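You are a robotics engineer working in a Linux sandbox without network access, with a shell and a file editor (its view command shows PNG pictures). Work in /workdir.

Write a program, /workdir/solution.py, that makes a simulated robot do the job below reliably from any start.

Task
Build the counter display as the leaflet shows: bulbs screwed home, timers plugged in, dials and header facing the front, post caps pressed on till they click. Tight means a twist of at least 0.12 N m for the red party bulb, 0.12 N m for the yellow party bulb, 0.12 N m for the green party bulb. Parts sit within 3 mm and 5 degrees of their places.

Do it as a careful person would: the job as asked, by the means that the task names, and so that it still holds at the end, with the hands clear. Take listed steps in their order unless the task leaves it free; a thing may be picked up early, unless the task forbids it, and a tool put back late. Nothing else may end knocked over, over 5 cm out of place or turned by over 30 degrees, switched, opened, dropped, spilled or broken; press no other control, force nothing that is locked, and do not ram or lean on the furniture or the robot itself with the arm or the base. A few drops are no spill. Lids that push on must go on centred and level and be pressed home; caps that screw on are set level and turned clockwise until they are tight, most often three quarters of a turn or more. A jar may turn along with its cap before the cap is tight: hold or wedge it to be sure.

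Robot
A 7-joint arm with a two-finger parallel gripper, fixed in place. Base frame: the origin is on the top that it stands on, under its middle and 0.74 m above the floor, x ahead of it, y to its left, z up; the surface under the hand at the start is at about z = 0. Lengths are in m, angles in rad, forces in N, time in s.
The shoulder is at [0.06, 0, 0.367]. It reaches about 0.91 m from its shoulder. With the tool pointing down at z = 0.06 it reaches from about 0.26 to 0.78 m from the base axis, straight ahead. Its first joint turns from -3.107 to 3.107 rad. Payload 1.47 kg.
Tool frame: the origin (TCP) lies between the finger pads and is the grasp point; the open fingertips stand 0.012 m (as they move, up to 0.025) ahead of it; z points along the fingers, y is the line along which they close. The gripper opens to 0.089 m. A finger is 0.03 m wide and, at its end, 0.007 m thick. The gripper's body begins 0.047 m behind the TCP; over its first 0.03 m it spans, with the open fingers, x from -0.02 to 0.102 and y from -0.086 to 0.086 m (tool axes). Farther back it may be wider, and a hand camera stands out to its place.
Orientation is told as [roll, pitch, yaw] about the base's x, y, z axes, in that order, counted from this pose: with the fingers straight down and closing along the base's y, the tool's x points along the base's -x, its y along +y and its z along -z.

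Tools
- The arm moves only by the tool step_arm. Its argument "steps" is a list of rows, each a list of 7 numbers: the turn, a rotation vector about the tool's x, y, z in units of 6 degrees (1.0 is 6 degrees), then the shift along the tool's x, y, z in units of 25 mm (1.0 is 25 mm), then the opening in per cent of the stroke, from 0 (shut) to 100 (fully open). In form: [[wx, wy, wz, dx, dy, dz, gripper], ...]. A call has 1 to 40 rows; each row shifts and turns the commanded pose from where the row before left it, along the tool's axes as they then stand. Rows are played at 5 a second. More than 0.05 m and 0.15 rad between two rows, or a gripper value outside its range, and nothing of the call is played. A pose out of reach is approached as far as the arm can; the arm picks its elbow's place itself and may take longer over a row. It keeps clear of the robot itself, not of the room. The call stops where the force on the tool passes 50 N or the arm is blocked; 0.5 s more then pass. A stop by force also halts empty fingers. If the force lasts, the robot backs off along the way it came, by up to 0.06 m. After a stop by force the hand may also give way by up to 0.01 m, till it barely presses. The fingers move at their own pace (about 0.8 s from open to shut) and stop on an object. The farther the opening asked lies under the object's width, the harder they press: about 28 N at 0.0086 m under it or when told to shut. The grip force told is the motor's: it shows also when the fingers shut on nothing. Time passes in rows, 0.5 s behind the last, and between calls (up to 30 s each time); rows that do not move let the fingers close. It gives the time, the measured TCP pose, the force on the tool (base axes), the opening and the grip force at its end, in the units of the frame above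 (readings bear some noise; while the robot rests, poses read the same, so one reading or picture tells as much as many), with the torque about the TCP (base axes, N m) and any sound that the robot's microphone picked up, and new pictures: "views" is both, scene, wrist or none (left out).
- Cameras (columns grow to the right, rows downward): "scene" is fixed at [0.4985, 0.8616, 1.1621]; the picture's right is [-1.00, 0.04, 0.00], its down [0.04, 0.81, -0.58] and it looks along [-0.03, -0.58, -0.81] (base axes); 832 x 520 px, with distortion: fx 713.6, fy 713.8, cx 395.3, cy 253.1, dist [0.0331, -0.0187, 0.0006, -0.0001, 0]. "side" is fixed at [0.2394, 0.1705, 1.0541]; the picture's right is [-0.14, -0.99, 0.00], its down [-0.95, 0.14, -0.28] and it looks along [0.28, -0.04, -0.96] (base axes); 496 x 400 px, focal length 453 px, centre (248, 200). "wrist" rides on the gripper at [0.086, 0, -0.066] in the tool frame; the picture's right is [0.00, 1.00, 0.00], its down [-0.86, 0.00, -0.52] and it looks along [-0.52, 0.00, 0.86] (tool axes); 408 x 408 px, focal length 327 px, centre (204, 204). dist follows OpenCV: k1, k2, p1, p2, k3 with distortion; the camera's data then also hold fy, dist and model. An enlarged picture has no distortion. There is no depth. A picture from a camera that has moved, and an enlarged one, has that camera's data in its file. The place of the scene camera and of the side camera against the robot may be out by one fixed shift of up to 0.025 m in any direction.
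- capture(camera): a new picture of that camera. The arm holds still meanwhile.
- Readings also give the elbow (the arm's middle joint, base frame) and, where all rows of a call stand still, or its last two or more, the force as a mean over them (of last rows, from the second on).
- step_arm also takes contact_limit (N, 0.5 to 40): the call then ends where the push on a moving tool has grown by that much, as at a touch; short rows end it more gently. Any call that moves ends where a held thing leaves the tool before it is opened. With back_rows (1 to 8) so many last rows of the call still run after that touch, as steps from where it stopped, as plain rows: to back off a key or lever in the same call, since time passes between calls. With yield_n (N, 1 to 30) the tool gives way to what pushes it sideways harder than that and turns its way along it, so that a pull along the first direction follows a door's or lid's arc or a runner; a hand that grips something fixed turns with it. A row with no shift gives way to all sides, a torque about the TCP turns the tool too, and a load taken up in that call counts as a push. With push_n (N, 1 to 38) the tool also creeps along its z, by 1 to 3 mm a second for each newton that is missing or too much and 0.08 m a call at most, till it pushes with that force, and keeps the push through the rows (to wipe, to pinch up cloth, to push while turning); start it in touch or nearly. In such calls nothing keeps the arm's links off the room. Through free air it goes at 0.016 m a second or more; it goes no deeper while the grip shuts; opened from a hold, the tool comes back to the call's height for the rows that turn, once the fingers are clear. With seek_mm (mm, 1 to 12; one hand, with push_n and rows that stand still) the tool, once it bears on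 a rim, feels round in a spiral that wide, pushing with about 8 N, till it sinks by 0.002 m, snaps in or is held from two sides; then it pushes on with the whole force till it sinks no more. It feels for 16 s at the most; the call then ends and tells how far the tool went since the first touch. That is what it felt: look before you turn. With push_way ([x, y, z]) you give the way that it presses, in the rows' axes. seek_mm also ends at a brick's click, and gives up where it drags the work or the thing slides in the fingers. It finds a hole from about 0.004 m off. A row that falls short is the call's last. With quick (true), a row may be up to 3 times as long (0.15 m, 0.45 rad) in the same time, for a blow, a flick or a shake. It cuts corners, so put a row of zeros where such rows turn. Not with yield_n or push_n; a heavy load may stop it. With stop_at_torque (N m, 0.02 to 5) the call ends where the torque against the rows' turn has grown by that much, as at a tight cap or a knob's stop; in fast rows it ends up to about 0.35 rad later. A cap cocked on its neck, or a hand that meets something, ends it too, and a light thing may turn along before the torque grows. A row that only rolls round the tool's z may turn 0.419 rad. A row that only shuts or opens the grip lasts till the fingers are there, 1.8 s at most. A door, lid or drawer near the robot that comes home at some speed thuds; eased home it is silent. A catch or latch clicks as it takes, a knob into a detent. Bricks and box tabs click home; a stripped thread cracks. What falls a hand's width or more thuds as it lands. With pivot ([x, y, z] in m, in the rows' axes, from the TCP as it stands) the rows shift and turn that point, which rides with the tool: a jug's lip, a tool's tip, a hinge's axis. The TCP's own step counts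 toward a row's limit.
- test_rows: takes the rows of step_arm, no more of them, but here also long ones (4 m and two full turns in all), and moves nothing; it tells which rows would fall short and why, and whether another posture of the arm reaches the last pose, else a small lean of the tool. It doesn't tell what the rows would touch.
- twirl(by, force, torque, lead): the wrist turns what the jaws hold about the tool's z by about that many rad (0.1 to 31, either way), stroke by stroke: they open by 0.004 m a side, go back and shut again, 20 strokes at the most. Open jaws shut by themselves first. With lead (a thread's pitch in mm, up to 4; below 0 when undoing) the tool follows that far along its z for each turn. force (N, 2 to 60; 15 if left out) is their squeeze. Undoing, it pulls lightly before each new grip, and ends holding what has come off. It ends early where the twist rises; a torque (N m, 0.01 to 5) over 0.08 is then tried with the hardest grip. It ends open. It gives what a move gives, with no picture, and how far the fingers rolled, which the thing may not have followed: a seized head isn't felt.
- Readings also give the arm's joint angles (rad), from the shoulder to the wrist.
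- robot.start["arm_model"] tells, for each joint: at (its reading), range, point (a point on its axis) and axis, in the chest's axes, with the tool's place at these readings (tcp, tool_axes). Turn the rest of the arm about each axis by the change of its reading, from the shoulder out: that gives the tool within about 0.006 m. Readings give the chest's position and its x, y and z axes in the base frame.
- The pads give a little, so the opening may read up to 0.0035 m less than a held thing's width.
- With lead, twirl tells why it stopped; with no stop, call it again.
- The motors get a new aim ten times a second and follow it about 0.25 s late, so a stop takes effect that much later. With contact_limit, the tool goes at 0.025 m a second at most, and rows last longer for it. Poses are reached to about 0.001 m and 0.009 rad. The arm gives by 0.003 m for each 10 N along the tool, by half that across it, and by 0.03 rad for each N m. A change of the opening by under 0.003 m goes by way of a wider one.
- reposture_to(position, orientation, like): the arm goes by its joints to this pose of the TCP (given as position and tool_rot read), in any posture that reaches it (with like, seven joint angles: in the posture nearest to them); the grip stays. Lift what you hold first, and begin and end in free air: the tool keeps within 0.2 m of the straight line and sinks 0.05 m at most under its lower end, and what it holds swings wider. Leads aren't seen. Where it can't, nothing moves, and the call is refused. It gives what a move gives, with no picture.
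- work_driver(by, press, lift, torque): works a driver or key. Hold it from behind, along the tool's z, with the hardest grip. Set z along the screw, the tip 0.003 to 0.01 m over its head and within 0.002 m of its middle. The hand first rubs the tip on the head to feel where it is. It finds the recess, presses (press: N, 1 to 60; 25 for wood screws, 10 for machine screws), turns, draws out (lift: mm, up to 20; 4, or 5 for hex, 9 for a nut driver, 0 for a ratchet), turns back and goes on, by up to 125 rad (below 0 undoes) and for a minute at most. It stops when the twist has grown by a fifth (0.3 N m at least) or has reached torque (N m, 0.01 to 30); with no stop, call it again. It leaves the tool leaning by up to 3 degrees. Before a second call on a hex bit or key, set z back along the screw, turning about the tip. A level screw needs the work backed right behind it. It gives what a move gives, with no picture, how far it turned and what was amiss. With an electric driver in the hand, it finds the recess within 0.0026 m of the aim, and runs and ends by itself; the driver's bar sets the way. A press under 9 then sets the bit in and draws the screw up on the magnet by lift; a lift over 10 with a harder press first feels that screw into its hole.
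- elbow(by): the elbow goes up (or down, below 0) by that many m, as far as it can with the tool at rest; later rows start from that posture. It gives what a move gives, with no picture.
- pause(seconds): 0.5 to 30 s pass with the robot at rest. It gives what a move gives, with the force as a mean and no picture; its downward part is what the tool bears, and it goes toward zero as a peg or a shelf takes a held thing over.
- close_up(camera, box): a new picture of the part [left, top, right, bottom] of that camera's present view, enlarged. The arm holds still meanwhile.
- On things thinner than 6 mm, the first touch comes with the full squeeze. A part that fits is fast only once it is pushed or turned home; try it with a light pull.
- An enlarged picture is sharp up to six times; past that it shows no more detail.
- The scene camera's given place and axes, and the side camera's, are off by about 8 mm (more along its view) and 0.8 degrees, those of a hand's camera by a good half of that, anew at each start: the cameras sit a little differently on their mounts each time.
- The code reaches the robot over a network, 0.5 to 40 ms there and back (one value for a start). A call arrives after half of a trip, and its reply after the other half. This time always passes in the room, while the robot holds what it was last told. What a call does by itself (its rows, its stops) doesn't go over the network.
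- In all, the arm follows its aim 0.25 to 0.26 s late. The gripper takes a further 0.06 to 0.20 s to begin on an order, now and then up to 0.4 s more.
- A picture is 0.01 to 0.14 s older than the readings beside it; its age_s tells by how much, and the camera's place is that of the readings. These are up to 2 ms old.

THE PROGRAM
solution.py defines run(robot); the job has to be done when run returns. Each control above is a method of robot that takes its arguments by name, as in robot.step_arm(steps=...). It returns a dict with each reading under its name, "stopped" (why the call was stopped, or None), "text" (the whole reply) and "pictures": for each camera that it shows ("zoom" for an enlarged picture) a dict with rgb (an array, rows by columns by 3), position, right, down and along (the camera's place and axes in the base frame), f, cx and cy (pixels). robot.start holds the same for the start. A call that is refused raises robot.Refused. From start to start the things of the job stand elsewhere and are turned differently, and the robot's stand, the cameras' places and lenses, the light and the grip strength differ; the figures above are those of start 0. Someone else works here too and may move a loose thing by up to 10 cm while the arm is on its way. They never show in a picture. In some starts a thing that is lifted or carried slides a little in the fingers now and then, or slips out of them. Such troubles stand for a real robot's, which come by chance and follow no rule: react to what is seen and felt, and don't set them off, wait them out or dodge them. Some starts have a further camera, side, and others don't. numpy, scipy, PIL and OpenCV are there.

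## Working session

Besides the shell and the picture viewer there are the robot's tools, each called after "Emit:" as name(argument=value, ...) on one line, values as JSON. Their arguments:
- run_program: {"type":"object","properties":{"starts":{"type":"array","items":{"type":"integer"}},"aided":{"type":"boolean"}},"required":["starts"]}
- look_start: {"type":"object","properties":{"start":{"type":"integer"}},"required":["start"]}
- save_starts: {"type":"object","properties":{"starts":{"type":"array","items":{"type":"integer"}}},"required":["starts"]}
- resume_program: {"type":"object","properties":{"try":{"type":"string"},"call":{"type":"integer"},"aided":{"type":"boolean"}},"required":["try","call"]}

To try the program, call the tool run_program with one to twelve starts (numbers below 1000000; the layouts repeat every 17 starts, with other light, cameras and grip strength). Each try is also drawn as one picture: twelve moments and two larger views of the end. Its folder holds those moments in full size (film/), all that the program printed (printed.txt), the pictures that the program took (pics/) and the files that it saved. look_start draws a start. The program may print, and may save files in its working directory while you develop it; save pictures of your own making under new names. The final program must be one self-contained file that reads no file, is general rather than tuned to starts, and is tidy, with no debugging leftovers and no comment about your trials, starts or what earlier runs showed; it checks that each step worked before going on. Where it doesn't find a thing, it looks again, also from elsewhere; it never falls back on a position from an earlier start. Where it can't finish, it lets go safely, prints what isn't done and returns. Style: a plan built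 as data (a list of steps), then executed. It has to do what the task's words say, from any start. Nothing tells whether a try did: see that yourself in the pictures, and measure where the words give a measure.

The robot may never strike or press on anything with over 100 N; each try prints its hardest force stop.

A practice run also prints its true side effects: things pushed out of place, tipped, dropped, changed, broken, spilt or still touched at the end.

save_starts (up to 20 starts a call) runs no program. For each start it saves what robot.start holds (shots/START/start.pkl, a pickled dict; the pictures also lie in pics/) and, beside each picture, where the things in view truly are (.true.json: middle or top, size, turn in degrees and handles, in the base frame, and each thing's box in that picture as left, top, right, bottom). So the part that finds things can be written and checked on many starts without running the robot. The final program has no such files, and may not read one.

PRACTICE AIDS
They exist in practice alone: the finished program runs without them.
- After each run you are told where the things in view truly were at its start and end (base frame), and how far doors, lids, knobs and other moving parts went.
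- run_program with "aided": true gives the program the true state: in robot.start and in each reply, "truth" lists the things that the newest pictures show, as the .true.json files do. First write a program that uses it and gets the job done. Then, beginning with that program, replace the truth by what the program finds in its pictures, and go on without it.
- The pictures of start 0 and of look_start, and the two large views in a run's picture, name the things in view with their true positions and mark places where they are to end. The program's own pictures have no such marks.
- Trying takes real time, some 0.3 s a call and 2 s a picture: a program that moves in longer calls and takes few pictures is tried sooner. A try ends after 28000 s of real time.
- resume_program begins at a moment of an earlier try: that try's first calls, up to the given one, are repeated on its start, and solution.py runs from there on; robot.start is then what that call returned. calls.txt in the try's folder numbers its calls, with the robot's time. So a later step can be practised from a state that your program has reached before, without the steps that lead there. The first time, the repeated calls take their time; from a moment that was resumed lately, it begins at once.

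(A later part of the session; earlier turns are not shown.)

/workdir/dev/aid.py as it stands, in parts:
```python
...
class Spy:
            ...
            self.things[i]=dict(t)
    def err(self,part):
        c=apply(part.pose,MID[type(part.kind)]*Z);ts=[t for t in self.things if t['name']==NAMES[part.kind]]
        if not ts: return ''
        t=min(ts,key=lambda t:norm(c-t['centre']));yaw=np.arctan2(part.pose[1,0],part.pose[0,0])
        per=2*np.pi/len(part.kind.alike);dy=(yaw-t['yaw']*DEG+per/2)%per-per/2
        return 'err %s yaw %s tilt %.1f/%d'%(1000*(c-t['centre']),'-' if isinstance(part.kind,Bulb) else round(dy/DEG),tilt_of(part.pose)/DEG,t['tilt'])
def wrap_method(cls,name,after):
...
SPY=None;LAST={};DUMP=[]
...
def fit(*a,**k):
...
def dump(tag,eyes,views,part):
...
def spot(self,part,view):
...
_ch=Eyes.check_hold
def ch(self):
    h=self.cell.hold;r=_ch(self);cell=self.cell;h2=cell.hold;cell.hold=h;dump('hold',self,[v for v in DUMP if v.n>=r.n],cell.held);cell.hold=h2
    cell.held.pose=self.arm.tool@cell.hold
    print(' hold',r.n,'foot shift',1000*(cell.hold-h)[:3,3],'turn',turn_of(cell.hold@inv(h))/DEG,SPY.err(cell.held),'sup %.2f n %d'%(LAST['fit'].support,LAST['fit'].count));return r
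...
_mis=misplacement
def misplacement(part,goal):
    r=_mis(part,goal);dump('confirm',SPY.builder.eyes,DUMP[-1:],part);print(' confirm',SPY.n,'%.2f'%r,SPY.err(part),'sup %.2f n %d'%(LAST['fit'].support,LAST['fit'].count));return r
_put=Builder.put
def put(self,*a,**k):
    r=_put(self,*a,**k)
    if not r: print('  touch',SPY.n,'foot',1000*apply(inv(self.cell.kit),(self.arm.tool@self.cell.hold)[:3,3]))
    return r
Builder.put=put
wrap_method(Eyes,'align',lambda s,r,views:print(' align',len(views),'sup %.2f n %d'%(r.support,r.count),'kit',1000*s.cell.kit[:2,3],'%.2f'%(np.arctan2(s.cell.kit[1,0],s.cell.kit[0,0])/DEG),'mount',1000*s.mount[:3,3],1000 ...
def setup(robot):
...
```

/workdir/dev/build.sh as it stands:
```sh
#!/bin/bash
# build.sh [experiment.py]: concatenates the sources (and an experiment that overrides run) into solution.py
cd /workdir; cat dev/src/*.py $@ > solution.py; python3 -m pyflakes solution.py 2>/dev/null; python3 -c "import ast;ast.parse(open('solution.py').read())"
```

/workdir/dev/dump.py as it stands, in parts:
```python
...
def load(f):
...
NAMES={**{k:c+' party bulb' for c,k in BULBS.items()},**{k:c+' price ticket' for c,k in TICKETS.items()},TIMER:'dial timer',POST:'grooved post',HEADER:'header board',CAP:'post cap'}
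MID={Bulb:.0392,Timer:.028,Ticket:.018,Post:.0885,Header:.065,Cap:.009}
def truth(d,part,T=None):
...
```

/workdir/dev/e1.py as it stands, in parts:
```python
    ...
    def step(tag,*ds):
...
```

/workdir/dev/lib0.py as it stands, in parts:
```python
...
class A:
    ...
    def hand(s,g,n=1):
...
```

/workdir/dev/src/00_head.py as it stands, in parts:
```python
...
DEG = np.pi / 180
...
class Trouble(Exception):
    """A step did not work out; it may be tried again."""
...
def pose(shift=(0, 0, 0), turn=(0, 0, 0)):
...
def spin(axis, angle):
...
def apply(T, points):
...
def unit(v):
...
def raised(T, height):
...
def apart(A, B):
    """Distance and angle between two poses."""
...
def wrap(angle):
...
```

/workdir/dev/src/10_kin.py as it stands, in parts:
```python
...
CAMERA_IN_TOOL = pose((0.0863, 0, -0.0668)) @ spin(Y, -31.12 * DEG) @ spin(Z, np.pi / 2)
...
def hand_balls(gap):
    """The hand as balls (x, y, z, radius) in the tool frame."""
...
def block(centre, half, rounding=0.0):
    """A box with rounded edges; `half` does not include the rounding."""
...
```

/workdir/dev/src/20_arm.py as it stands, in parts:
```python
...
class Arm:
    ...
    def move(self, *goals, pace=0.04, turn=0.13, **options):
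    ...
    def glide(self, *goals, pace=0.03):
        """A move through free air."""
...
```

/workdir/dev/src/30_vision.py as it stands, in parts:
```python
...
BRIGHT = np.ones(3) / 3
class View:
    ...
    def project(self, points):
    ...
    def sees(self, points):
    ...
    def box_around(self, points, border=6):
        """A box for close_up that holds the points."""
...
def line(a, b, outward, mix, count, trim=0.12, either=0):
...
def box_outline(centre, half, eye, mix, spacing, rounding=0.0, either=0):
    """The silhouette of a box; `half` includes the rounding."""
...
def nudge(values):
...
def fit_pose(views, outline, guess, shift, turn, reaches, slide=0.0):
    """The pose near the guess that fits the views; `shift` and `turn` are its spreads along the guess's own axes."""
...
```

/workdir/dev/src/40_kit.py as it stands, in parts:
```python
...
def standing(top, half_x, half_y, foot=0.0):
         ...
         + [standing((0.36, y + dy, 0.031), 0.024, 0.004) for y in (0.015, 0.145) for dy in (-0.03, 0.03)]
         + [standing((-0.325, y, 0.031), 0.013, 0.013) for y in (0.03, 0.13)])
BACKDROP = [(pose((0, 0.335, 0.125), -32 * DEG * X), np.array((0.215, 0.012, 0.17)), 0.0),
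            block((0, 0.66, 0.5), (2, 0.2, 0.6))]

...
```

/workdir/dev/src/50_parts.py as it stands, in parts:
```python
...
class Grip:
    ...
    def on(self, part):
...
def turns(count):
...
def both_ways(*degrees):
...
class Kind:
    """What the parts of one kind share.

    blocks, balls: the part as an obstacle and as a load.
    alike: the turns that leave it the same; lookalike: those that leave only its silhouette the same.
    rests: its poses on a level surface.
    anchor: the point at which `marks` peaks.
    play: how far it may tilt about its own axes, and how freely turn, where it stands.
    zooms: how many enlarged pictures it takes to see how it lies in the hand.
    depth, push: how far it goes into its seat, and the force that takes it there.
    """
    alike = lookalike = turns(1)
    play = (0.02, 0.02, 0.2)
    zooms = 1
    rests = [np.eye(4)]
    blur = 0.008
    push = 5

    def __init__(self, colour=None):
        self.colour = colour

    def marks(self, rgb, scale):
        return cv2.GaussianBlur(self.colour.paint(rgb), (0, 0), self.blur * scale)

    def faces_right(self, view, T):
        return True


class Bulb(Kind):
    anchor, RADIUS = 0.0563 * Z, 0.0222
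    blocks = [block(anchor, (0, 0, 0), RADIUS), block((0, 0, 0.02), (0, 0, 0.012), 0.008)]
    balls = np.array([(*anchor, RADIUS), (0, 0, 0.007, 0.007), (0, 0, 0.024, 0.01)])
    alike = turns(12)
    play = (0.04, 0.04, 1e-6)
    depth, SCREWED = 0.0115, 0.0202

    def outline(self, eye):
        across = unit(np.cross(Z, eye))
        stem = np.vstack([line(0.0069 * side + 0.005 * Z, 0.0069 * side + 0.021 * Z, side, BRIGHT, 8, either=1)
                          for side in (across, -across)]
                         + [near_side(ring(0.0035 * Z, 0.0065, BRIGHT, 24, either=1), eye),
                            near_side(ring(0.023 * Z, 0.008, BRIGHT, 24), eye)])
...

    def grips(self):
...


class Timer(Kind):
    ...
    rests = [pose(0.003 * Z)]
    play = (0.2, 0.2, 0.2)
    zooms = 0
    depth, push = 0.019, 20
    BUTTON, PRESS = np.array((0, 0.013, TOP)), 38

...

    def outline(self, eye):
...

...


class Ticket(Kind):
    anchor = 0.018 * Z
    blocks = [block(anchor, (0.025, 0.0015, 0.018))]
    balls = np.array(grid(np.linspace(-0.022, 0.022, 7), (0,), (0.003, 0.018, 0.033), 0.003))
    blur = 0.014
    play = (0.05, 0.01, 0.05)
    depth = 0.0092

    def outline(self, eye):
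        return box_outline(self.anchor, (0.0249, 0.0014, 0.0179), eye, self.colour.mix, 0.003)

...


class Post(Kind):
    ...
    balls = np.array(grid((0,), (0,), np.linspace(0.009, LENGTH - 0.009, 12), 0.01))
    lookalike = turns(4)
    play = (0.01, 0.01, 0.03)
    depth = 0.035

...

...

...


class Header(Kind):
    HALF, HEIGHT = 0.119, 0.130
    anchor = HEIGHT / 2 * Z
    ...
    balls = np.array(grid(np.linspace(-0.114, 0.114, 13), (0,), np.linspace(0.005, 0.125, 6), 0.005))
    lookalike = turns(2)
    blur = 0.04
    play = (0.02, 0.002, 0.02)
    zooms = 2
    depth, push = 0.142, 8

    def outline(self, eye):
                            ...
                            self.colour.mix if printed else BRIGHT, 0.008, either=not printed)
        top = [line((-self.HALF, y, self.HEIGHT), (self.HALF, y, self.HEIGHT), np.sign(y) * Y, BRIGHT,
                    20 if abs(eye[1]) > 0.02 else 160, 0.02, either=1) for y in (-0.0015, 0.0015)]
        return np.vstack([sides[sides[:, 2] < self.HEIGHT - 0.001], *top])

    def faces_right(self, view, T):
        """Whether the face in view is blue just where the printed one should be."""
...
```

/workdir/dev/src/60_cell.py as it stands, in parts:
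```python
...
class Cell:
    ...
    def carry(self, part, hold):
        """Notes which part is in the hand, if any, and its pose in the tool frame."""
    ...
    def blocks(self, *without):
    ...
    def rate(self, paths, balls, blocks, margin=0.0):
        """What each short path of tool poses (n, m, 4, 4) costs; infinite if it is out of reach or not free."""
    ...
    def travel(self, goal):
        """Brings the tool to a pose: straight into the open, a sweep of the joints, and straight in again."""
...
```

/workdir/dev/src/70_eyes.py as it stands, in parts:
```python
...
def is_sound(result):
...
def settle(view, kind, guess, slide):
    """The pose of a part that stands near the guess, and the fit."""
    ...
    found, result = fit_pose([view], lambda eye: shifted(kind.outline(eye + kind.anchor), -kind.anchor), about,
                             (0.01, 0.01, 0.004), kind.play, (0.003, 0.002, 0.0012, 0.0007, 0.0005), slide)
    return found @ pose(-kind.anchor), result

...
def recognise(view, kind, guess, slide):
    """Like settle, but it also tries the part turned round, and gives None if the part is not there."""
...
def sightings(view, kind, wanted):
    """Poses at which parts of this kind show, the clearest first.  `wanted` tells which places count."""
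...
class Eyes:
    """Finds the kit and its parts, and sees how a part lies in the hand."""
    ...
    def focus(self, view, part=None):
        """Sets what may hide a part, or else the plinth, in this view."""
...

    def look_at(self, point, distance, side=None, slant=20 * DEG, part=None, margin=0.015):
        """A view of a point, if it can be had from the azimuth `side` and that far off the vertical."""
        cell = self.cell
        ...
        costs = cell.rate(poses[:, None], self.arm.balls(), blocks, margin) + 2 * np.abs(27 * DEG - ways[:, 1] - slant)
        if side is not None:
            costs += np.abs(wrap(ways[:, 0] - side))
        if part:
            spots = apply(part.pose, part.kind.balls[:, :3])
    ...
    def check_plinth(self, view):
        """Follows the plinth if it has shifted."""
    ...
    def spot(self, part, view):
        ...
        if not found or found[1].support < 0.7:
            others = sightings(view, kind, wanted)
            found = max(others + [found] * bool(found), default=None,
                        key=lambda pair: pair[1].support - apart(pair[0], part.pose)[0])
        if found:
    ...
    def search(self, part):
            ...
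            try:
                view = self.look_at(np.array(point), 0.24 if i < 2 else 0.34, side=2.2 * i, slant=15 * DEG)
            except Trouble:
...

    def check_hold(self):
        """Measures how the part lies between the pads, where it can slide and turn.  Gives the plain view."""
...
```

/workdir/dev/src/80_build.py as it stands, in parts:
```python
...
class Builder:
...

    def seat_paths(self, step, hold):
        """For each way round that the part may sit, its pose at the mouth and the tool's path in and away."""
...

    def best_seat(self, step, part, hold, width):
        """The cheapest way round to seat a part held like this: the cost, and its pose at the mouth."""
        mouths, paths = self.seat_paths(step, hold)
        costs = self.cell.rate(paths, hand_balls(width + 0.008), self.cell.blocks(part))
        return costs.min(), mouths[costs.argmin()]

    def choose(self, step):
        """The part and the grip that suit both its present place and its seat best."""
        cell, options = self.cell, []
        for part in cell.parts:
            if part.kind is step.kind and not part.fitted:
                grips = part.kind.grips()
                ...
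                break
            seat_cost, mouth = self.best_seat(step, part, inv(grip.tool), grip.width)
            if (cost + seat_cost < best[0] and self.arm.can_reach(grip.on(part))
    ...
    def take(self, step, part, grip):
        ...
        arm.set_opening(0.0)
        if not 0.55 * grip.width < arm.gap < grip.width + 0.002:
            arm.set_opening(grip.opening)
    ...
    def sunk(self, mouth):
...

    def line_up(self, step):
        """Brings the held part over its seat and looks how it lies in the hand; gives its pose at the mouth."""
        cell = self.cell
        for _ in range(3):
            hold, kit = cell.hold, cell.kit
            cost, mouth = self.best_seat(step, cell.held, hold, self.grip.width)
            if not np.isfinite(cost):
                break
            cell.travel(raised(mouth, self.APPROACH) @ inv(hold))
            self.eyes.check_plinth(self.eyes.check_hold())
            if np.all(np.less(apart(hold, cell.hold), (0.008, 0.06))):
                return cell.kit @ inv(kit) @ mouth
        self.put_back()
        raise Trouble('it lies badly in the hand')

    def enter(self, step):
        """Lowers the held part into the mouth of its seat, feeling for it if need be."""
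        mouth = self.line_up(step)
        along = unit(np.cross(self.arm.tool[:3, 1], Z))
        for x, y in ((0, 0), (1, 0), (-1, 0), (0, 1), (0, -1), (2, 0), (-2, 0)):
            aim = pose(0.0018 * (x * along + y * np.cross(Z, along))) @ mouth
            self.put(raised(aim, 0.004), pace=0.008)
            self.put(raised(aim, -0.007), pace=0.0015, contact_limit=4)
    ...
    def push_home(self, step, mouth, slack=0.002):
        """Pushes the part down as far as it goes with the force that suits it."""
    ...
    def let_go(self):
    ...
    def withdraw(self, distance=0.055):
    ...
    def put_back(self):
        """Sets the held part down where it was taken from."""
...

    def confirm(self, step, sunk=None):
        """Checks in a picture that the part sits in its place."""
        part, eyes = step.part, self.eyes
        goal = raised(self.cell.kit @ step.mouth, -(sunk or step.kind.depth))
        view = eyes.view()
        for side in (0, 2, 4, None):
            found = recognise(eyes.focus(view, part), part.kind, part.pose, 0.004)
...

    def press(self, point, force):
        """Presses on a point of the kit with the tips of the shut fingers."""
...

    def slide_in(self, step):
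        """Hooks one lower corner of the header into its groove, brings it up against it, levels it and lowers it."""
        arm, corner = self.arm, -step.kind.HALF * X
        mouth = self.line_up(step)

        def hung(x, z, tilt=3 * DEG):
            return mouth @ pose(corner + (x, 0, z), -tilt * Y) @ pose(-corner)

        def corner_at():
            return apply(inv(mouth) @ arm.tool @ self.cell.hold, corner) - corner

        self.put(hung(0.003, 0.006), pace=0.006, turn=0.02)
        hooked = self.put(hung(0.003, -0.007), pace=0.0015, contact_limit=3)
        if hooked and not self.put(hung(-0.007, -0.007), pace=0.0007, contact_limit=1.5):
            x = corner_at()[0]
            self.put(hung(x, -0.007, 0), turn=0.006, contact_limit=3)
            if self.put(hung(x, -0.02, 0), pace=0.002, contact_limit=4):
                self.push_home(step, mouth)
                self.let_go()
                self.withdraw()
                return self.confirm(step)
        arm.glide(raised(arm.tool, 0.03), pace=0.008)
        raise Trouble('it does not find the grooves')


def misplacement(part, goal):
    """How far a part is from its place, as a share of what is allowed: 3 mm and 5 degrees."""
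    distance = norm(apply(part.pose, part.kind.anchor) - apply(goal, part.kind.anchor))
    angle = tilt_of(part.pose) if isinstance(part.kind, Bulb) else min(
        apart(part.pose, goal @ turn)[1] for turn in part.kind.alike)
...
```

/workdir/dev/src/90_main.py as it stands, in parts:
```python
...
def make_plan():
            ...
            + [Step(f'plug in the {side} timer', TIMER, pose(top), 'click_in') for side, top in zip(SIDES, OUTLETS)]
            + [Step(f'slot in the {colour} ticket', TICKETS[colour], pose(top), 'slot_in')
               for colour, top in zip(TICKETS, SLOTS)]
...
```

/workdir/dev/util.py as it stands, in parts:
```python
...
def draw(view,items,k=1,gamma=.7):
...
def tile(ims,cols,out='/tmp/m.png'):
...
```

View /tmp/m.png

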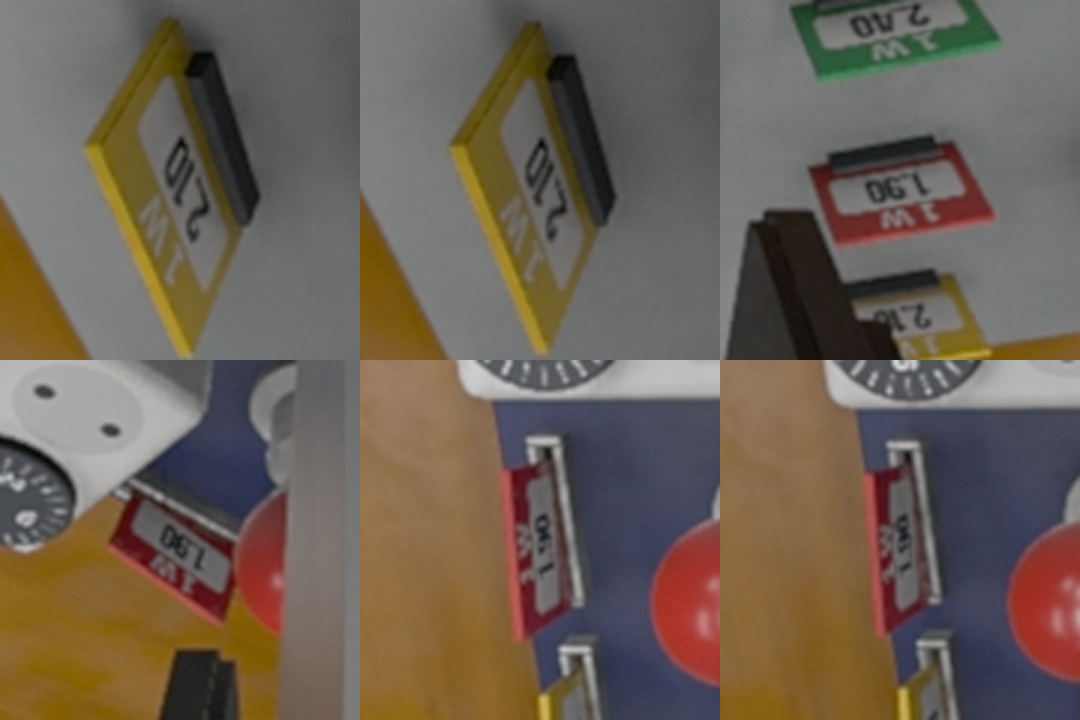

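```bash
cd /workdir && python3 - <<'EOF'
import re
def sub(f,a,b,n=1):
    s=open(f).read(); assert a in s,(f,a); open(f,'w').write(s.replace(a,b,n))
P='dev/src/50_parts.py'
sub(P,'''    play: how far it may tilt about its own axes, and how freely turn, where it stands.
    zooms: how many enlarged pictures it takes to see how it lies in the hand.
    depth, push: how far it goes into its seat, and the force that takes it there.
    """
    alike = lookalike = turns(1)
    play = (0.02, 0.02, 0.2)
    zooms = 1
''','''    play: how far it may rise, tilt about its own x and y, and turn, where it stands.
    depth, push: how far it goes into its seat, and the force that takes it there.
    """
    alike = lookalike = turns(1)
    corners = (0,)
''')
sub(P,'''    def faces_right(self, view, T):
        return True

''','''    def faces_right(self, view, T):
        return True

    def entering(self, corner, inset, height):
        """Its pose as it comes to its seat, in the frame of the seat's mouth."""
        return pose(height * Z)


class Card(Kind):
    """A flat part that goes into its seat with one lower corner first.  The hand camera sees it edge on."""
    corners = (-1, 1)

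    def entering(self, corner, inset, height, slope=1.0):
        tip = corner * self.HALF * X
        return pose(tip + (-corner * inset, 0, height), corner * slope * self.SLOPE * Y) @ pose(-tip)

''')
sub(P,"    play = (0.04, 0.04, 1e-6)\n","    play = (0.001, 0.04, 0.04, 1e-6)\n")
sub(P,"    play = (0.2, 0.2, 0.2)\n    zooms = 0\n","    play = (0.003, 0.2, 0.2, 0.2)\n")
sub(P,"BUTTON, PRESS = np.array((0, 0.013, TOP)), 38","BUTTON, PRESS = anchor[2] * Z, 38")
sub(P,"class Ticket(Kind):\n    anchor = 0.018 * Z\n    blocks = [block(anchor, (0.025, 0.0015, 0.018))]","class Ticket(Card):\n    HALF, SLOPE, HOOK = 0.025, 14 * DEG, 0.004\n    anchor = 0.018 * Z\n    blocks = [block(anchor, (HALF, 0.0015, 0.018))]")
sub(P,"    play = (0.05, 0.01, 0.05)\n","    lookalike = turns(2)\n    play = (1e-4, 0.04, 1e-4, 0.04)\n")
sub(P,"box_outline(self.anchor, (0.0249, 0.0014, 0.0179)","box_outline(self.anchor, (self.HALF, 0.0015, 0.018)")
sub(P,"    play = (0.01, 0.01, 0.03)\n","    play = (1e-4, 0.006, 0.006, 0.03)\n")
sub(P,"class Header(Kind):\n    HALF, HEIGHT = 0.119, 0.130","class Header(Card):\n    HALF, HEIGHT, SLOPE, HOOK = 0.119, 0.130, 5 * DEG, 0.007")
sub(P,"    play = (0.02, 0.002, 0.02)\n    zooms = 2\n","    play = (1e-4, 0.03, 1e-4, 0.02)\n")
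sub(P,'''        top = [line((-self.HALF, y, self.HEIGHT), (self.HALF, y, self.HEIGHT), np.sign(y) * Y, BRIGHT,
                    20 if abs(eye[1]) > 0.02 else 160, 0.02, either=1) for y in (-0.0015, 0.0015)]
''','''        top = [line((-self.HALF, y, self.HEIGHT), (self.HALF, y, self.HEIGHT), np.sign(y) * Y, BRIGHT, 20, 0.02, 1)
               for y in (-0.0015, 0.0015)]
''')
sub(P,"    alike = turns(4)\n    depth, push = 0.009, 12","    alike = turns(4)\n    play = (1e-4, 1e-4, 1e-4, 0.2)\n    depth, push = 0.009, 12")
E='dev/src/70_eyes.py'
sub(E,"(0.01, 0.01, 0.004), kind.play, (0.003","(0.01, 0.01, kind.play[0]), kind.play[1:], (0.003")
sub(E,'''            others = sightings(view, kind, wanted)
''','''            others = [recognise(view, kind, min((T @ turn for turn in kind.lookalike + kind.alike),
                                                key=lambda T: apart(T, part.pose)[1]), 0) or (T, result)
                      for T, result in sightings(view, kind, wanted)]
''')
sub(E,'''    def look_at(self, point, distance, side=None, slant=20 * DEG, part=None, margin=0.015):
        """A view of a point, if it can be had from the azimuth `side` and that far off the vertical."""''','''    def look_at(self, point, distance, sides=None, slant=20 * DEG, part=None, margin=0.015):
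        """A view of a point, if it can be had from one of the azimuths `sides` and that far off the vertical."""''')
sub(E,'''        if side is not None:
            costs += np.abs(wrap(ways[:, 0] - side))
''','''        if sides is not None:
            costs += 1.5 * np.abs(wrap(ways[:, :1] - sides)).min(1)
''')
sub(E,"side=2.2 * i, slant","sides=2.2 * i, slant")
s=open(E).read();i=s.index("    def check_hold")
s=s[:i]+'''    def check_hold(self, view):
        """Measures how the part lies between the pads, where it can slide and turn."""
        cell, part = self.cell, self.cell.held
        kind, seen = part.kind, inv(CAMERA_IN_TOOL @ self.mount)
        free = (0.003, 0.0002, 0.003, 0.04 if isinstance(kind, Bulb) else 0.001, 0.05, 0.001)

        def measure(views, hold, reaches, slide=0.0):
            result = fit([(self.focus(each, part), kind.outline, lambda values: seen @ nudge(values) @ hold)
                          for each in views], free, reaches, slide)
            return nudge(result.values) @ hold, result

        hold, result = measure([view], cell.hold, (0.0012, 0.0012, 0.0007))
        if result.support < 0.7:
            trials = [measure([view], spin(Y, angle) @ cell.hold, (0.002, 0.0012, 0.0007), 0.008)
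                      for angle in both_ways(0, 4, 8, 13, 19, 26)]
            hold, result = max(trials + [(hold, result)] * is_sound(result), key=lambda pair: pair[1].merit)
        if is_sound(result):
            points = apply(self.arm.tool @ hold, kind.outline(apply(inv(hold), CAMERA_IN_TOOL[:3, 3]))[:, :3])
            points = points[view.sees(points)]
            rows = view.project(points)[:, 1]
            views = [view, self.view(view.box_around(points[rows < rows.min() + 60], 12))]
            cell.carry(part, measure(views, hold, (0.001, 0.0006, 0.0004))[0])

    def inspect(self, part, goal):
        """Looks whether a part sits at its goal, to within 3 mm and 5 degrees."""
        kind, views = part.kind, []
        goal = min((goal @ turn for turn in kind.alike), key=lambda T: apart(T, part.pose)[1])
        front = np.arctan2(self.cell.kit[1, 1], self.cell.kit[0, 1]) + np.array((0, np.pi))
        for turn in (0, 0.7, -0.7):
            sides = front + turn if turn or isinstance(kind, Card) else None
            view = self.look_at(apply(goal, kind.anchor), 0.13 + 2 * kind.anchor[2] * (1 + abs(turn)), sides, 45 * DEG, part)
            views.append(self.focus(view, part))
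            found, result = fit_pose(views, kind.outline, goal, (0.0007, 0.0007, 0.006), (0.04, 0.08, 0.03),
                                     (0.004, 0.003, 0.002, 0.0012, 0.0007, 0.0005))
            if is_sound(result) and misplacement(kind, found, goal) < 1 and kind.faces_right(view, found):
                part.pose = found
                return True
        if is_sound(result):
            part.pose = found
        return False


def misplacement(kind, T, goal):
    """How far a part is from its place, as a share of what is allowed."""
    distance = norm(apply(T, kind.anchor) - apply(goal, kind.anchor))
    return max(distance / 0.003, apart(T, goal)[1] / (5 * DEG))
'''
open(E,'w').write(s)
B='dev/src/80_build.py'
s=open(B).read()
a=s.index("    def seat_paths");b=s.index("    def choose")
s=s[:a]+'''    def best_seat(self, step, part, hold, width):
        """The cheapest way to seat a part held like this: the cost, its pose at the mouth, and the leading corner."""
        kind = step.kind
        ways = [(self.cell.kit @ step.mouth @ turn, corner) for turn in kind.alike for corner in kind.corners]
        paths = np.array([[mouth @ kind.entering(corner, 0, self.APPROACH), mouth @ kind.entering(corner, 0, -0.005),
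                           raised(mouth, -kind.depth)] for mouth, corner in ways]) @ inv(hold)
        paths = np.concatenate([paths, paths[:, -1:] @ pose(-0.04 * Z)], axis=1)
        costs = self.cell.rate(paths, hand_balls(width + 0.008), self.cell.blocks(part))
        return costs.min(), *ways[costs.argmin()]

'''+s[b:]
s=s.replace("seat_cost, mouth = self.best_seat","seat_cost, mouth, _ = self.best_seat")
s=s.replace("arm.gap < grip.width + 0.002:","arm.gap < grip.width + 0.002 + 0.04 * abs(grip.roll):")
a=s.index("    def line_up");b=s.index("        along = unit(np.cross(self.arm.tool")
s=s[:a]+'''    def line_up(self, step):
        """Brings the held part over its seat and looks at both; gives its pose at the mouth and the leading corner."""
        cell = self.cell
        for _ in range(3):
            hold, kit = cell.hold, cell.kit
            cost, mouth, corner = self.best_seat(step, cell.held, hold, self.grip.width)
            if not np.isfinite(cost):
                break
            cell.travel(mouth @ step.kind.entering(corner, 0, self.APPROACH) @ inv(hold))
            view = self.eyes.view()
            if not corner:
                self.eyes.check_hold(view)
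            self.eyes.check_plinth(view)
            if np.all(np.less(apart(hold, cell.hold), (0.008, 0.06))):
                return cell.kit @ inv(kit) @ mouth, corner
        self.put_back()
        raise Trouble('it lies badly in the hand')

    def enter(self, step):
        """Lowers the held part into the mouth of its seat, feeling for it if need be."""
        mouth, _ = self.line_up(step)
'''+s[b:]
a=s.index("    def confirm");b=s.index("    def press")
s=s[:a]+'''    def confirm(self, step, sunk=None):
        if not self.eyes.inspect(step.part, raised(self.cell.kit @ step.mouth, -(sunk or step.kind.depth))):
            raise Trouble('it does not sit in its place')
        step.part.fitted = True

'''+s[b:]
s=s.replace('''        for _ in range(3):
            arm.move(raised(tool, -0.015), pace=0.003, contact_limit=force)
            if arm.clicked:
                break
''','''        arm.move(raised(tool, -0.01), pace=0.003, contact_limit=4)
        arm.move(raised(tool, -0.02), pace=0.001, contact_limit=force - 6)
''')
a=s.index("    def slide_in")
s=s[:a]+'''    def slide_in(self, step):
        """Hooks one lower corner of a card into its groove, brings it up to the groove's end, levels it and lowers it."""
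        arm, kind = self.arm, step.kind
        mouth, corner = self.line_up(step)

        def hang(inset, height, slope=1.0, **options):
            return self.put(mouth @ kind.entering(corner, inset, height, slope), **options)

        def corner_place():
            x, _, z = apply(inv(mouth) @ arm.tool @ self.cell.hold, corner * kind.HALF * X)
            return kind.HALF - corner * x, z

        height = -kind.HOOK
        hang(0.004, 0.008, pace=0.008)
        if not hang(0.004, height, pace=0.0015, contact_limit=2.5):
            height = corner_place()[1] + 0.004
            hang(0.004, height)
        if not hang(-0.007, height, pace=0.0007, contact_limit=1.5):
            inset = corner_place()[0] + 0.0007
            hang(inset, height, 0, turn=kind.SLOPE / 10, contact_limit=4)
            if hang(inset, max(-0.02, 0.003 - kind.depth), 0, pace=0.002, contact_limit=4) or self.sunk(mouth) > 0:
                self.push_home(step, mouth)
                self.let_go()
                self.withdraw()
                return self.confirm(step)
        arm.glide(raised(arm.tool, 0.03), pace=0.008)
        self.put_back()
        raise Trouble('it does not find its groove')
'''
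open(B,'w').write(s+'\n\n')
sub('dev/src/90_main.py',"TICKETS[colour], pose(top), 'slot_in'","TICKETS[colour], pose(top), 'slide_in'")
A='dev/aid.py'
sub(A,'''def ch(self):
    h=self.cell.hold;r=_ch(self);''','''def ch(self,r):
    h=self.cell.hold;_ch(self,r);''')
sub(A,'''def misplacement(part,goal):
    r=_mis(part,goal);dump('confirm',SPY.builder.eyes,DUMP[-1:],part);print(' confirm',SPY.n,'%.2f'%r,SPY.err(part),'sup %.2f n %d'%(LAST['fit'].support,LAST['fit'].count));return r
''','''_insp=Eyes.inspect
def insp(self,part,goal):
    n=SPY.n;r=_insp(self,part,goal);vs=[v for v in DUMP if v.n>n];dump('confirm',self,vs,part);print(' confirm',SPY.n,r,'views',len(vs),'%.2f'%LAST.pop('mis',9),SPY.err(part),'true off',SPY.off(part,goal),'sup %.2f n %d'%(LAST['fit'].support,LAST['fit'].count));return r
Eyes.inspect=insp
def misplacement(*a):
    LAST['mis']=r=_mis(*a);return r
''')
sub(A,'''    def err(self,part):''','''    def off(self,part,goal):
        c=apply(goal,MID[type(part.kind)]*Z);t=min([t for t in self.things if t['name']==NAMES[part.kind]],key=lambda t:norm(c-t['centre']));return 1000*self.builder.cell.kit[:3,:3].T@(t['centre']-c)
    def err(self,part):''')
sub(A,"%(1000*(c-t['centre']),","%(1000*self.builder.cell.kit[:3,:3].T@(c-t['centre']),")
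sub(A,"apply(inv(self.cell.kit),(self.arm.tool@self.cell.hold)[:3,3]))","apply(inv(self.cell.kit),(self.arm.tool@self.cell.hold)[:3,3]),'goal',1000*apply(inv(self.cell.kit),a[-1][:3,3]),'F',self.arm.force)")
sub(A,"wrap_method(Eyes,'align',lambda s,r,views:print(' align'","wrap_method(Eyes,'align',lambda s,r,views:len(views)==6 and print(' align'")
sub(A,"ONLY=()","ONLY=('timer','ticket','post','header','cap')")
EOF
bash dev/build.sh dev/aid.py && python3 -c "import solution" && cd dev && cat > spots.py <<'EOF'
from dump import *
for f in sorted(glob.glob(sys.argv[1]+'/d*spot*.pkl')):
    d,eyes,views,part=load(f)
    if len(sys.argv)>2 and not any(w in NAMES[part.kind] for w in sys.argv[2:]): continue
    if int(f.split('/')[-1][1:5])>382: continue
    i=d['part'];G=truth(d,part)[1]
    part.pose=pose((.003,-.002,0))@G
    r=Eyes.spot.__globals__['_spot'](eyes,part,views[0]) if '_spot' in Eyes.spot.__globals__ else eyes.spot(part,views[0])
    print(f.split('/')[-1],r,err(d,part))
EOF
python3 spots.py ../runs/015_start9 ticket post header
```

```text
d0013_spot10.pkl True err(own) [ 0.72  1.8  -0.11] turn [ 0.61 -0.   -0.27] tilt/0
d0013_spot11.pkl True err(own) [-1.46  0.57 -0.01] turn [ 0.    0.   -1.42] tilt/0
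d0013_spot12.pkl True err(own) [-0.51  0.73 -0.02] turn [-0.    0.   -1.93] tilt/0
d0013_spot5.pkl True err(own) [-2.86  0.49 -0.  ] turn [ 1.46  0.   -0.84] tilt/0
d0013_spot6.pkl True err(own) [ 0.45  0.19 -0.01] turn [-1.67 -0.   -0.32] tilt/0
d0013_spot7.pkl True err(own) [-8.04 -2.8   0.  ] turn [-9.81  0.   -0.37] tilt/0
d0013_spot8.pkl True err(own) [ 1.    0.99 -0.01] turn [0.09 0.04 0.28] tilt/0
d0013_spot9.pkl True err(own) [-1.99  0.83  0.  ] turn [ 0.04 -0.02  1.37] tilt/0
d0170_spot5.pkl True err(own) [-1.57  0.1  -0.05] turn [-0.36 -0.    0.23] tilt/0
d0174_spot5.pkl True err(own) [-1.6   0.69 -0.04] turn [ 1.18 -0.   -0.65] tilt/0
d0198_spot6.pkl True err(own) [-0.76 -0.2  -0.03] turn [-1.45 -0.    0.58] tilt/0
d0223_spot7.pkl True err(own) [-0.71  0.6  -0.04] turn [ 0.41  0.   -0.04] tilt/0
d0228_spot7.pkl True err(own) [-0.46  0.44 -0.04] turn [ 0.32  0.   -0.25] tilt/0
d0250_spot8.pkl True err(own) [-1.23 -0.57 -0.09] turn [-0.17 -0.01 -0.35] tilt/0
d0281_spot9.pkl True err(own) [-0.79 -1.06  0.03] turn [-0.04 -0.75  0.12] tilt/0
d0300_spot10.pkl True err(own) [ 0.92  0.5  -0.01] turn [ 0.28  0.   -0.06] tilt/0
d0308_spot10.pkl True err(own) [-31.28  -1.54  -0.01] turn [0.2  0.   0.06] tilt/3
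d0315_spot10.pkl True err(own) [-0.86  1.84 -0.02] turn [ 2.78 -0.   -0.04] tilt/3
d0321_spot10.pkl True err(own) [31.19 -2.11 -0.  ] turn [ 0.14 -0.   -0.09] tilt/3
d0325_spot10.pkl True err(own) [48.62 -1.93 -0.01] turn [ 0.49  0.   -0.02] tilt/3
d0329_spot10.pkl True err(own) [47.52 -2.06 -0.01] turn [ -0.    -0.31 179.92] tilt/3
d0333_spot10.pkl True err(own) [47.93 -2.44 -0.01] turn [  0.    -0.14 179.91] tilt/3
d0337_spot10.pkl True err(own) [47.91 -1.14 -0.01] turn [ 0.86 -0.   -0.03] tilt/3
d0345_spot10.pkl True err(own) [ 0.51  1.04 -0.02] turn [ 0.3   0.   -0.07] tilt/0
d0349_spot10.pkl True err(own) [ 0.86  1.27 -0.03] turn [ 0.29  0.   -0.04] tilt/0
d0353_spot10.pkl True err(own) [ 0.51  1.55 -0.03] turn [ 0.31  0.   -0.02] tilt/0
d0357_spot10.pkl True err(own) [ 0.6   1.53 -0.03] turn [ 0.3   0.   -0.05] tilt/0
d0365_spot10.pkl True err(own) [ 0.38  0.94 -0.03] turn [ 0.31  0.   -0.03] tilt/0
d0373_spot10.pkl True err(own) [ 0.36  0.4  -0.03] turn [ 0.33  0.   -0.06] tilt/0
d0380_spot11.pkl True err(own) [-0.06  0.12 -0.03] turn [-0.  -0.  -0.1] tilt/0
d0382_spot12.pkl True err(own) [ 0.   -0.11 -0.03] turn [-0.  -0.  -0.2] tilt/0
```

```bash
cd /workdir/dev && python3 -c "
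from dump import *
ims=[]
for f in ['d0300_spot10','d0308_spot10','d0325_spot10','d0170_spot5','d0174_spot5','d0013_spot7']:
    d,eyes,views,part=load('../runs/015_start9/%s.pkl'%f);v=views[0]
    G=truth(d,part)[1];T,r=settle(v,part.kind,G,0.008);print(f,err(d,part,T),r.support,r.count,1000*r.spread)
    im=draw(v,[(part.kind.outline,T)],1.5 if 'spot10' in f else 4)
    if not 'spot10' in f:
        x,y=(4*v.project(apply(T,part.kind.anchor))).astype(int);im=np.pad(im,((306,306),(306,306),(0,0)))[y:y+612,x:x+612]
    ims.append(im)
tile(ims,3)
"
```

```text
d0300_spot10 err(own) [ 0.75  0.5  -0.01] turn [ 0.27  0.   -0.07] tilt/0 0.9861111111111112 71 [0.5  0.03 0.1  0.51 0.1  0.53]
d0308_spot10 err(own) [ 1.41  2.8  -0.  ] turn [ 1.42 -0.    0.13] tilt/3 0.6164383561643836 45 [1.07 0.04 0.1  0.57 0.1  0.63]
d0325_spot10 err(own) [1.1  2.36 0.01] turn [ 1.69 -0.    0.05] tilt/3 0.5915492957746479 42 [0.87 0.04 0.1  0.55 0.1  0.68]
d0170_spot5 err(own) [-1.57  0.1  -0.05] turn [-0.36 -0.    0.23] tilt/0 0.6724137931034483 39 [0.17 0.04 0.1  2.11 0.1  1.85]
d0174_spot5 err(own) [-1.6   0.69 -0.04] turn [ 1.18 -0.   -0.65] tilt/0 0.6896551724137931 40 [0.15 0.04 0.1  2.75 0.1  1.86]
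d0013_spot7 err(own) [-0.34  0.73 -0.01] turn [ 1.39 -0.    0.11] tilt/0 0.7068965517241379 41 [0.23 0.08 0.1  4.59 0.1  4.11]
```

View /tmp/m.png

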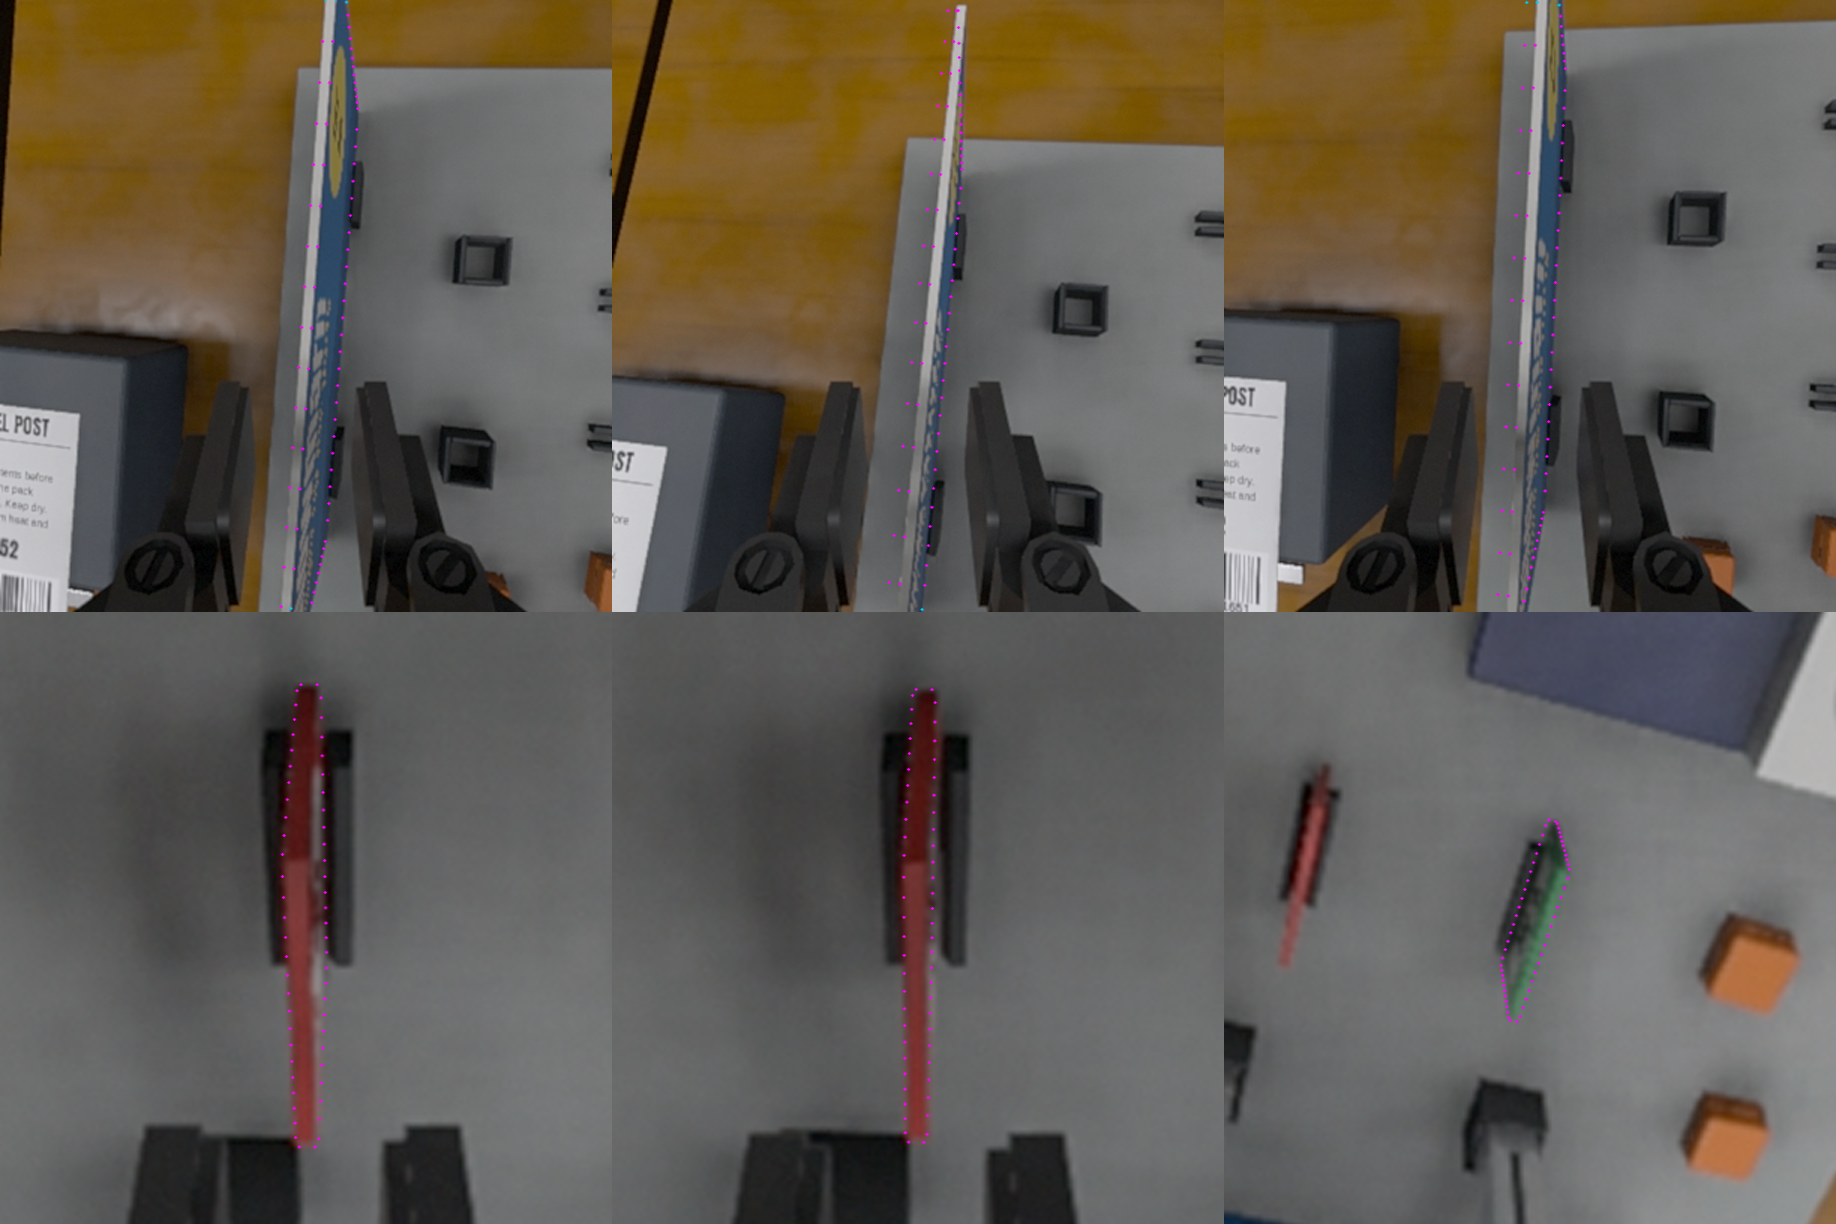

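```bash
cd /workdir && cat > dev/ed.py <<'EOF'
def sub(f,a,b,n=1):
    f={'0':'00_head','1':'10_kin','2':'20_arm','3':'30_vision','4':'40_kit','5':'50_parts','6':'60_cell','7':'70_eyes','8':'80_build','9':'90_main'}.get(f,f)
    f='/workdir/dev/aid.py' if f=='aid' else '/workdir/dev/src/%s.py'%f
    s=open(f).read(); assert a in s,(f,a); open(f,'w').write(s.replace(a,b,n))
def cut(f,a,b,new):
    """replace from a up to (not including) b"""
    f={'0':'00_head','1':'10_kin','2':'20_arm','3':'30_vision','4':'40_kit','5':'50_parts','6':'60_cell','7':'70_eyes','8':'80_build','9':'90_main'}.get(f,f)
    f='/workdir/dev/aid.py' if f=='aid' else '/workdir/dev/src/%s.py'%f
    s=open(f).read(); i=s.index(a); j=s.index(b,i) if b else len(s); open(f,'w').write(s[:i]+new+s[j:])
EOF
cd dev && python3 - <<'EOF'
from ed import *
sub('4',"for y in (0.03, 0.13)])","""for y in (0.03, 0.13)]
         + [standing((-0.245, y, 0.017), 0.015, 0.005) for y in (0.045, 0.115, 0.185)]
         + [standing((-0.395, y, 0.029), 0.006, 0.015) for y in (0.02, 0.16)])""")
sub('5',"""    lookalike = turns(2)
    blur = 0.04""","""    lookalike = [spin(X, lean * DEG) @ turn for turn in turns(2) for lean in (0, -3, 3)]
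    blur = 0.04""")
sub('7',"key=lambda pair: pair[1].support - apart(pair[0], part.pose)[0])","key=lambda pair: pair[1].support - min(15 * apart(pair[0], part.pose)[0], 0.15))")
EOF
cd .. && bash dev/build.sh && cd dev && python3 spots.py ../runs/015_start9 ticket header | cut -c1-80; cd .. && bash dev/build.sh dev/aid.py
```

```text
d0013_spot10.pkl True err(own) [ 0.71  1.8  -0.11] turn [ 0.61 -0.   -0.27] tilt
d0013_spot5.pkl True err(own) [-3.03  0.41  0.  ] turn [ 1.06 -0.   -0.93] tilt/
d0013_spot6.pkl True err(own) [-0.08  0.53 -0.01] turn [-0.64 -0.   -0.48] tilt/
d0013_spot7.pkl True err(own) [-0.75  0.33 -0.  ] turn [ 0.1  -0.    0.41] tilt/
d0170_spot5.pkl True err(own) [-1.65  0.38 -0.05] turn [ 0.29 -0.   -0.28] tilt/
d0174_spot5.pkl True err(own) [-1.6   0.67 -0.04] turn [ 1.11 -0.   -0.68] tilt/
d0198_spot6.pkl True err(own) [-0.74 -0.13 -0.03] turn [-1.11 -0.    0.56] tilt/
d0223_spot7.pkl True err(own) [-0.58  0.68 -0.06] turn [ 0.65  0.   -0.04] tilt/
d0228_spot7.pkl True err(own) [-0.47  0.46 -0.04] turn [ 0.4   0.   -0.26] tilt/
d0300_spot10.pkl True err(own) [ 0.73  0.46 -0.02] turn [ 0.23  0.   -0.07] tilt
d0308_spot10.pkl True err(own) [-6.41  1.29  0.11] turn [ 2.67 -0.    0.07] tilt
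d0315_spot10.pkl True err(own) [-19.21   3.1    0.21] turn [ 3.9   0.   -0.03] t
d0321_spot10.pkl True err(own) [5.46 2.58 0.18] turn [ 4.26  0.   -0.07] tilt/3
d0325_spot10.pkl True err(own) [-12.56   1.89   0.15] turn [ 3.86 -0.    0.03] t
d0329_spot10.pkl True err(own) [-13.06   2.09   0.16] turn [ 3.83  0.   -0.03] t
d0333_spot10.pkl True err(own) [0.39 0.68 0.06] turn [ 2.77  0.   -0.08] tilt/3
d0337_spot10.pkl True err(own) [ 4.29  6.7  -0.22] turn [ -0.     3.58 179.9 ] t
d0345_spot10.pkl True err(own) [ 0.7   0.99 -0.03] turn [ 0.25  0.   -0.06] tilt
d0349_spot10.pkl True err(own) [ 1.06  1.23 -0.04] turn [ 0.25  0.   -0.03] tilt
d0353_spot10.pkl True err(own) [ 1.04  1.48 -0.02] turn [ 0.25  0.   -0.  ] tilt
d0357_spot10.pkl True err(own) [ 0.96  1.47 -0.04] turn [ 0.26  0.   -0.04] tilt
d0365_spot10.pkl True err(own) [ 0.62  0.87 -0.03] turn [ 0.25  0.   -0.04] tilt
d0373_spot10.pkl True err(own) [ 0.76  0.33 -0.03] turn [ 0.27  0.   -0.05] tilt
```

Emit:
run_program(starts=[9], aided=true)

```text
start 9: the program ran to its end; ended at 517 s after 268 calls; force stops 0; side effects: none; picture: runs/016_start9/film.png
truly, at the start (base frame, m): grooved post middle [0.694, 0.289, 0.098], turned -135.0 degrees; grooved post middle [0.764, 0.218, 0.098], turned -135.0 degrees; header board middle [0.786, 0.296, 0.074], turned -45.0 degrees; red price ticket middle [0.697, 0.172, 0.027], turned -135.0 degrees; yellow price ticket middle [0.747, 0.123, 0.027], turned -135.0 degrees; green price ticket middle [0.648, 0.222, 0.027], turned -135.0 degrees; post cap middle [0.63, 0.331, 0.018], turned -135.0 degrees; post cap middle [0.598, 0.274, 0.018], turned -139.0 degrees; red party bulb middle [0.383, -0.206, 0.048], turned -135.0 degrees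; yellow party bulb middle [0.255, -0.079, 0.048], turned -135.0 degrees; green party bulb middle [0.319, -0.142, 0.048], turned -135.0 degrees; dial timer middle [0.199, -0.185, 0.04], turned -135.0 degrees; dial timer middle [0.291, -0.277, 0.04], turned -135.0 degrees; display leaflet middle [0.683, -0.16, 0.133], turned -135.0 degrees; display kit board middle [0.492, 0.031, 0.019], turned -135.0 degrees; display plinth middle [0.443, 0.081, 0.04], turned -135.0 degrees
truly, at the end (base frame, m): grooved post middle [0.574, 0.119, 0.124], turned -135.0 degrees; grooved post middle [0.404, -0.051, 0.124], turned 45.0 degrees; header board middle [0.49, 0.035, 0.135], turned -135.0 degrees; red price ticket middle [0.447, 0.179, 0.053], turned -135.0 degrees; yellow price ticket middle [0.396, 0.127, 0.053], turned -135.0 degrees; green price ticket middle [0.345, 0.076, 0.053], turned -135.0 degrees; post cap middle [0.574, 0.119, 0.212], turned -45.0 degrees; post cap middle [0.404, -0.051, 0.212], turned -135.0 degrees; red party bulb middle [0.383, -0.206, 0.048], turned -135.0 degrees; yellow party bulb middle [0.255, -0.078, 0.048], turned -135.0 degrees; green party bulb middle [0.319, -0.142, 0.048], turned -135.0 degrees; dial timer middle [0.323, -0.008, 0.066], turned -135.0 degrees; dial timer middle [0.532, 0.202, 0.066], turned -135.0 degrees; display plinth middle [0.443, 0.081, 0.04], turned -135.0 degrees; display kit board middle [0.492, 0.031, 0.019], turned -135.0 degrees; display leaflet middle [0.683, -0.16, 0.133], turned -135.0 degrees
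                                                                                                                                                                                                                                                                                                                                                                                                                                                                                                                                                                                                                                                                                                                                                                                                                                                                                                                                                                                                                                                                                                                                                                                                                                                                                                                                                                                                                                                                                                                                                                                                                                                                                                                                                                                                                                                                                                                                                                                                                                                                                                                                                                                                                                                                                                                                                                                                                                                                                                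                                                                       NOT DONE [] real 584 pics 45
```

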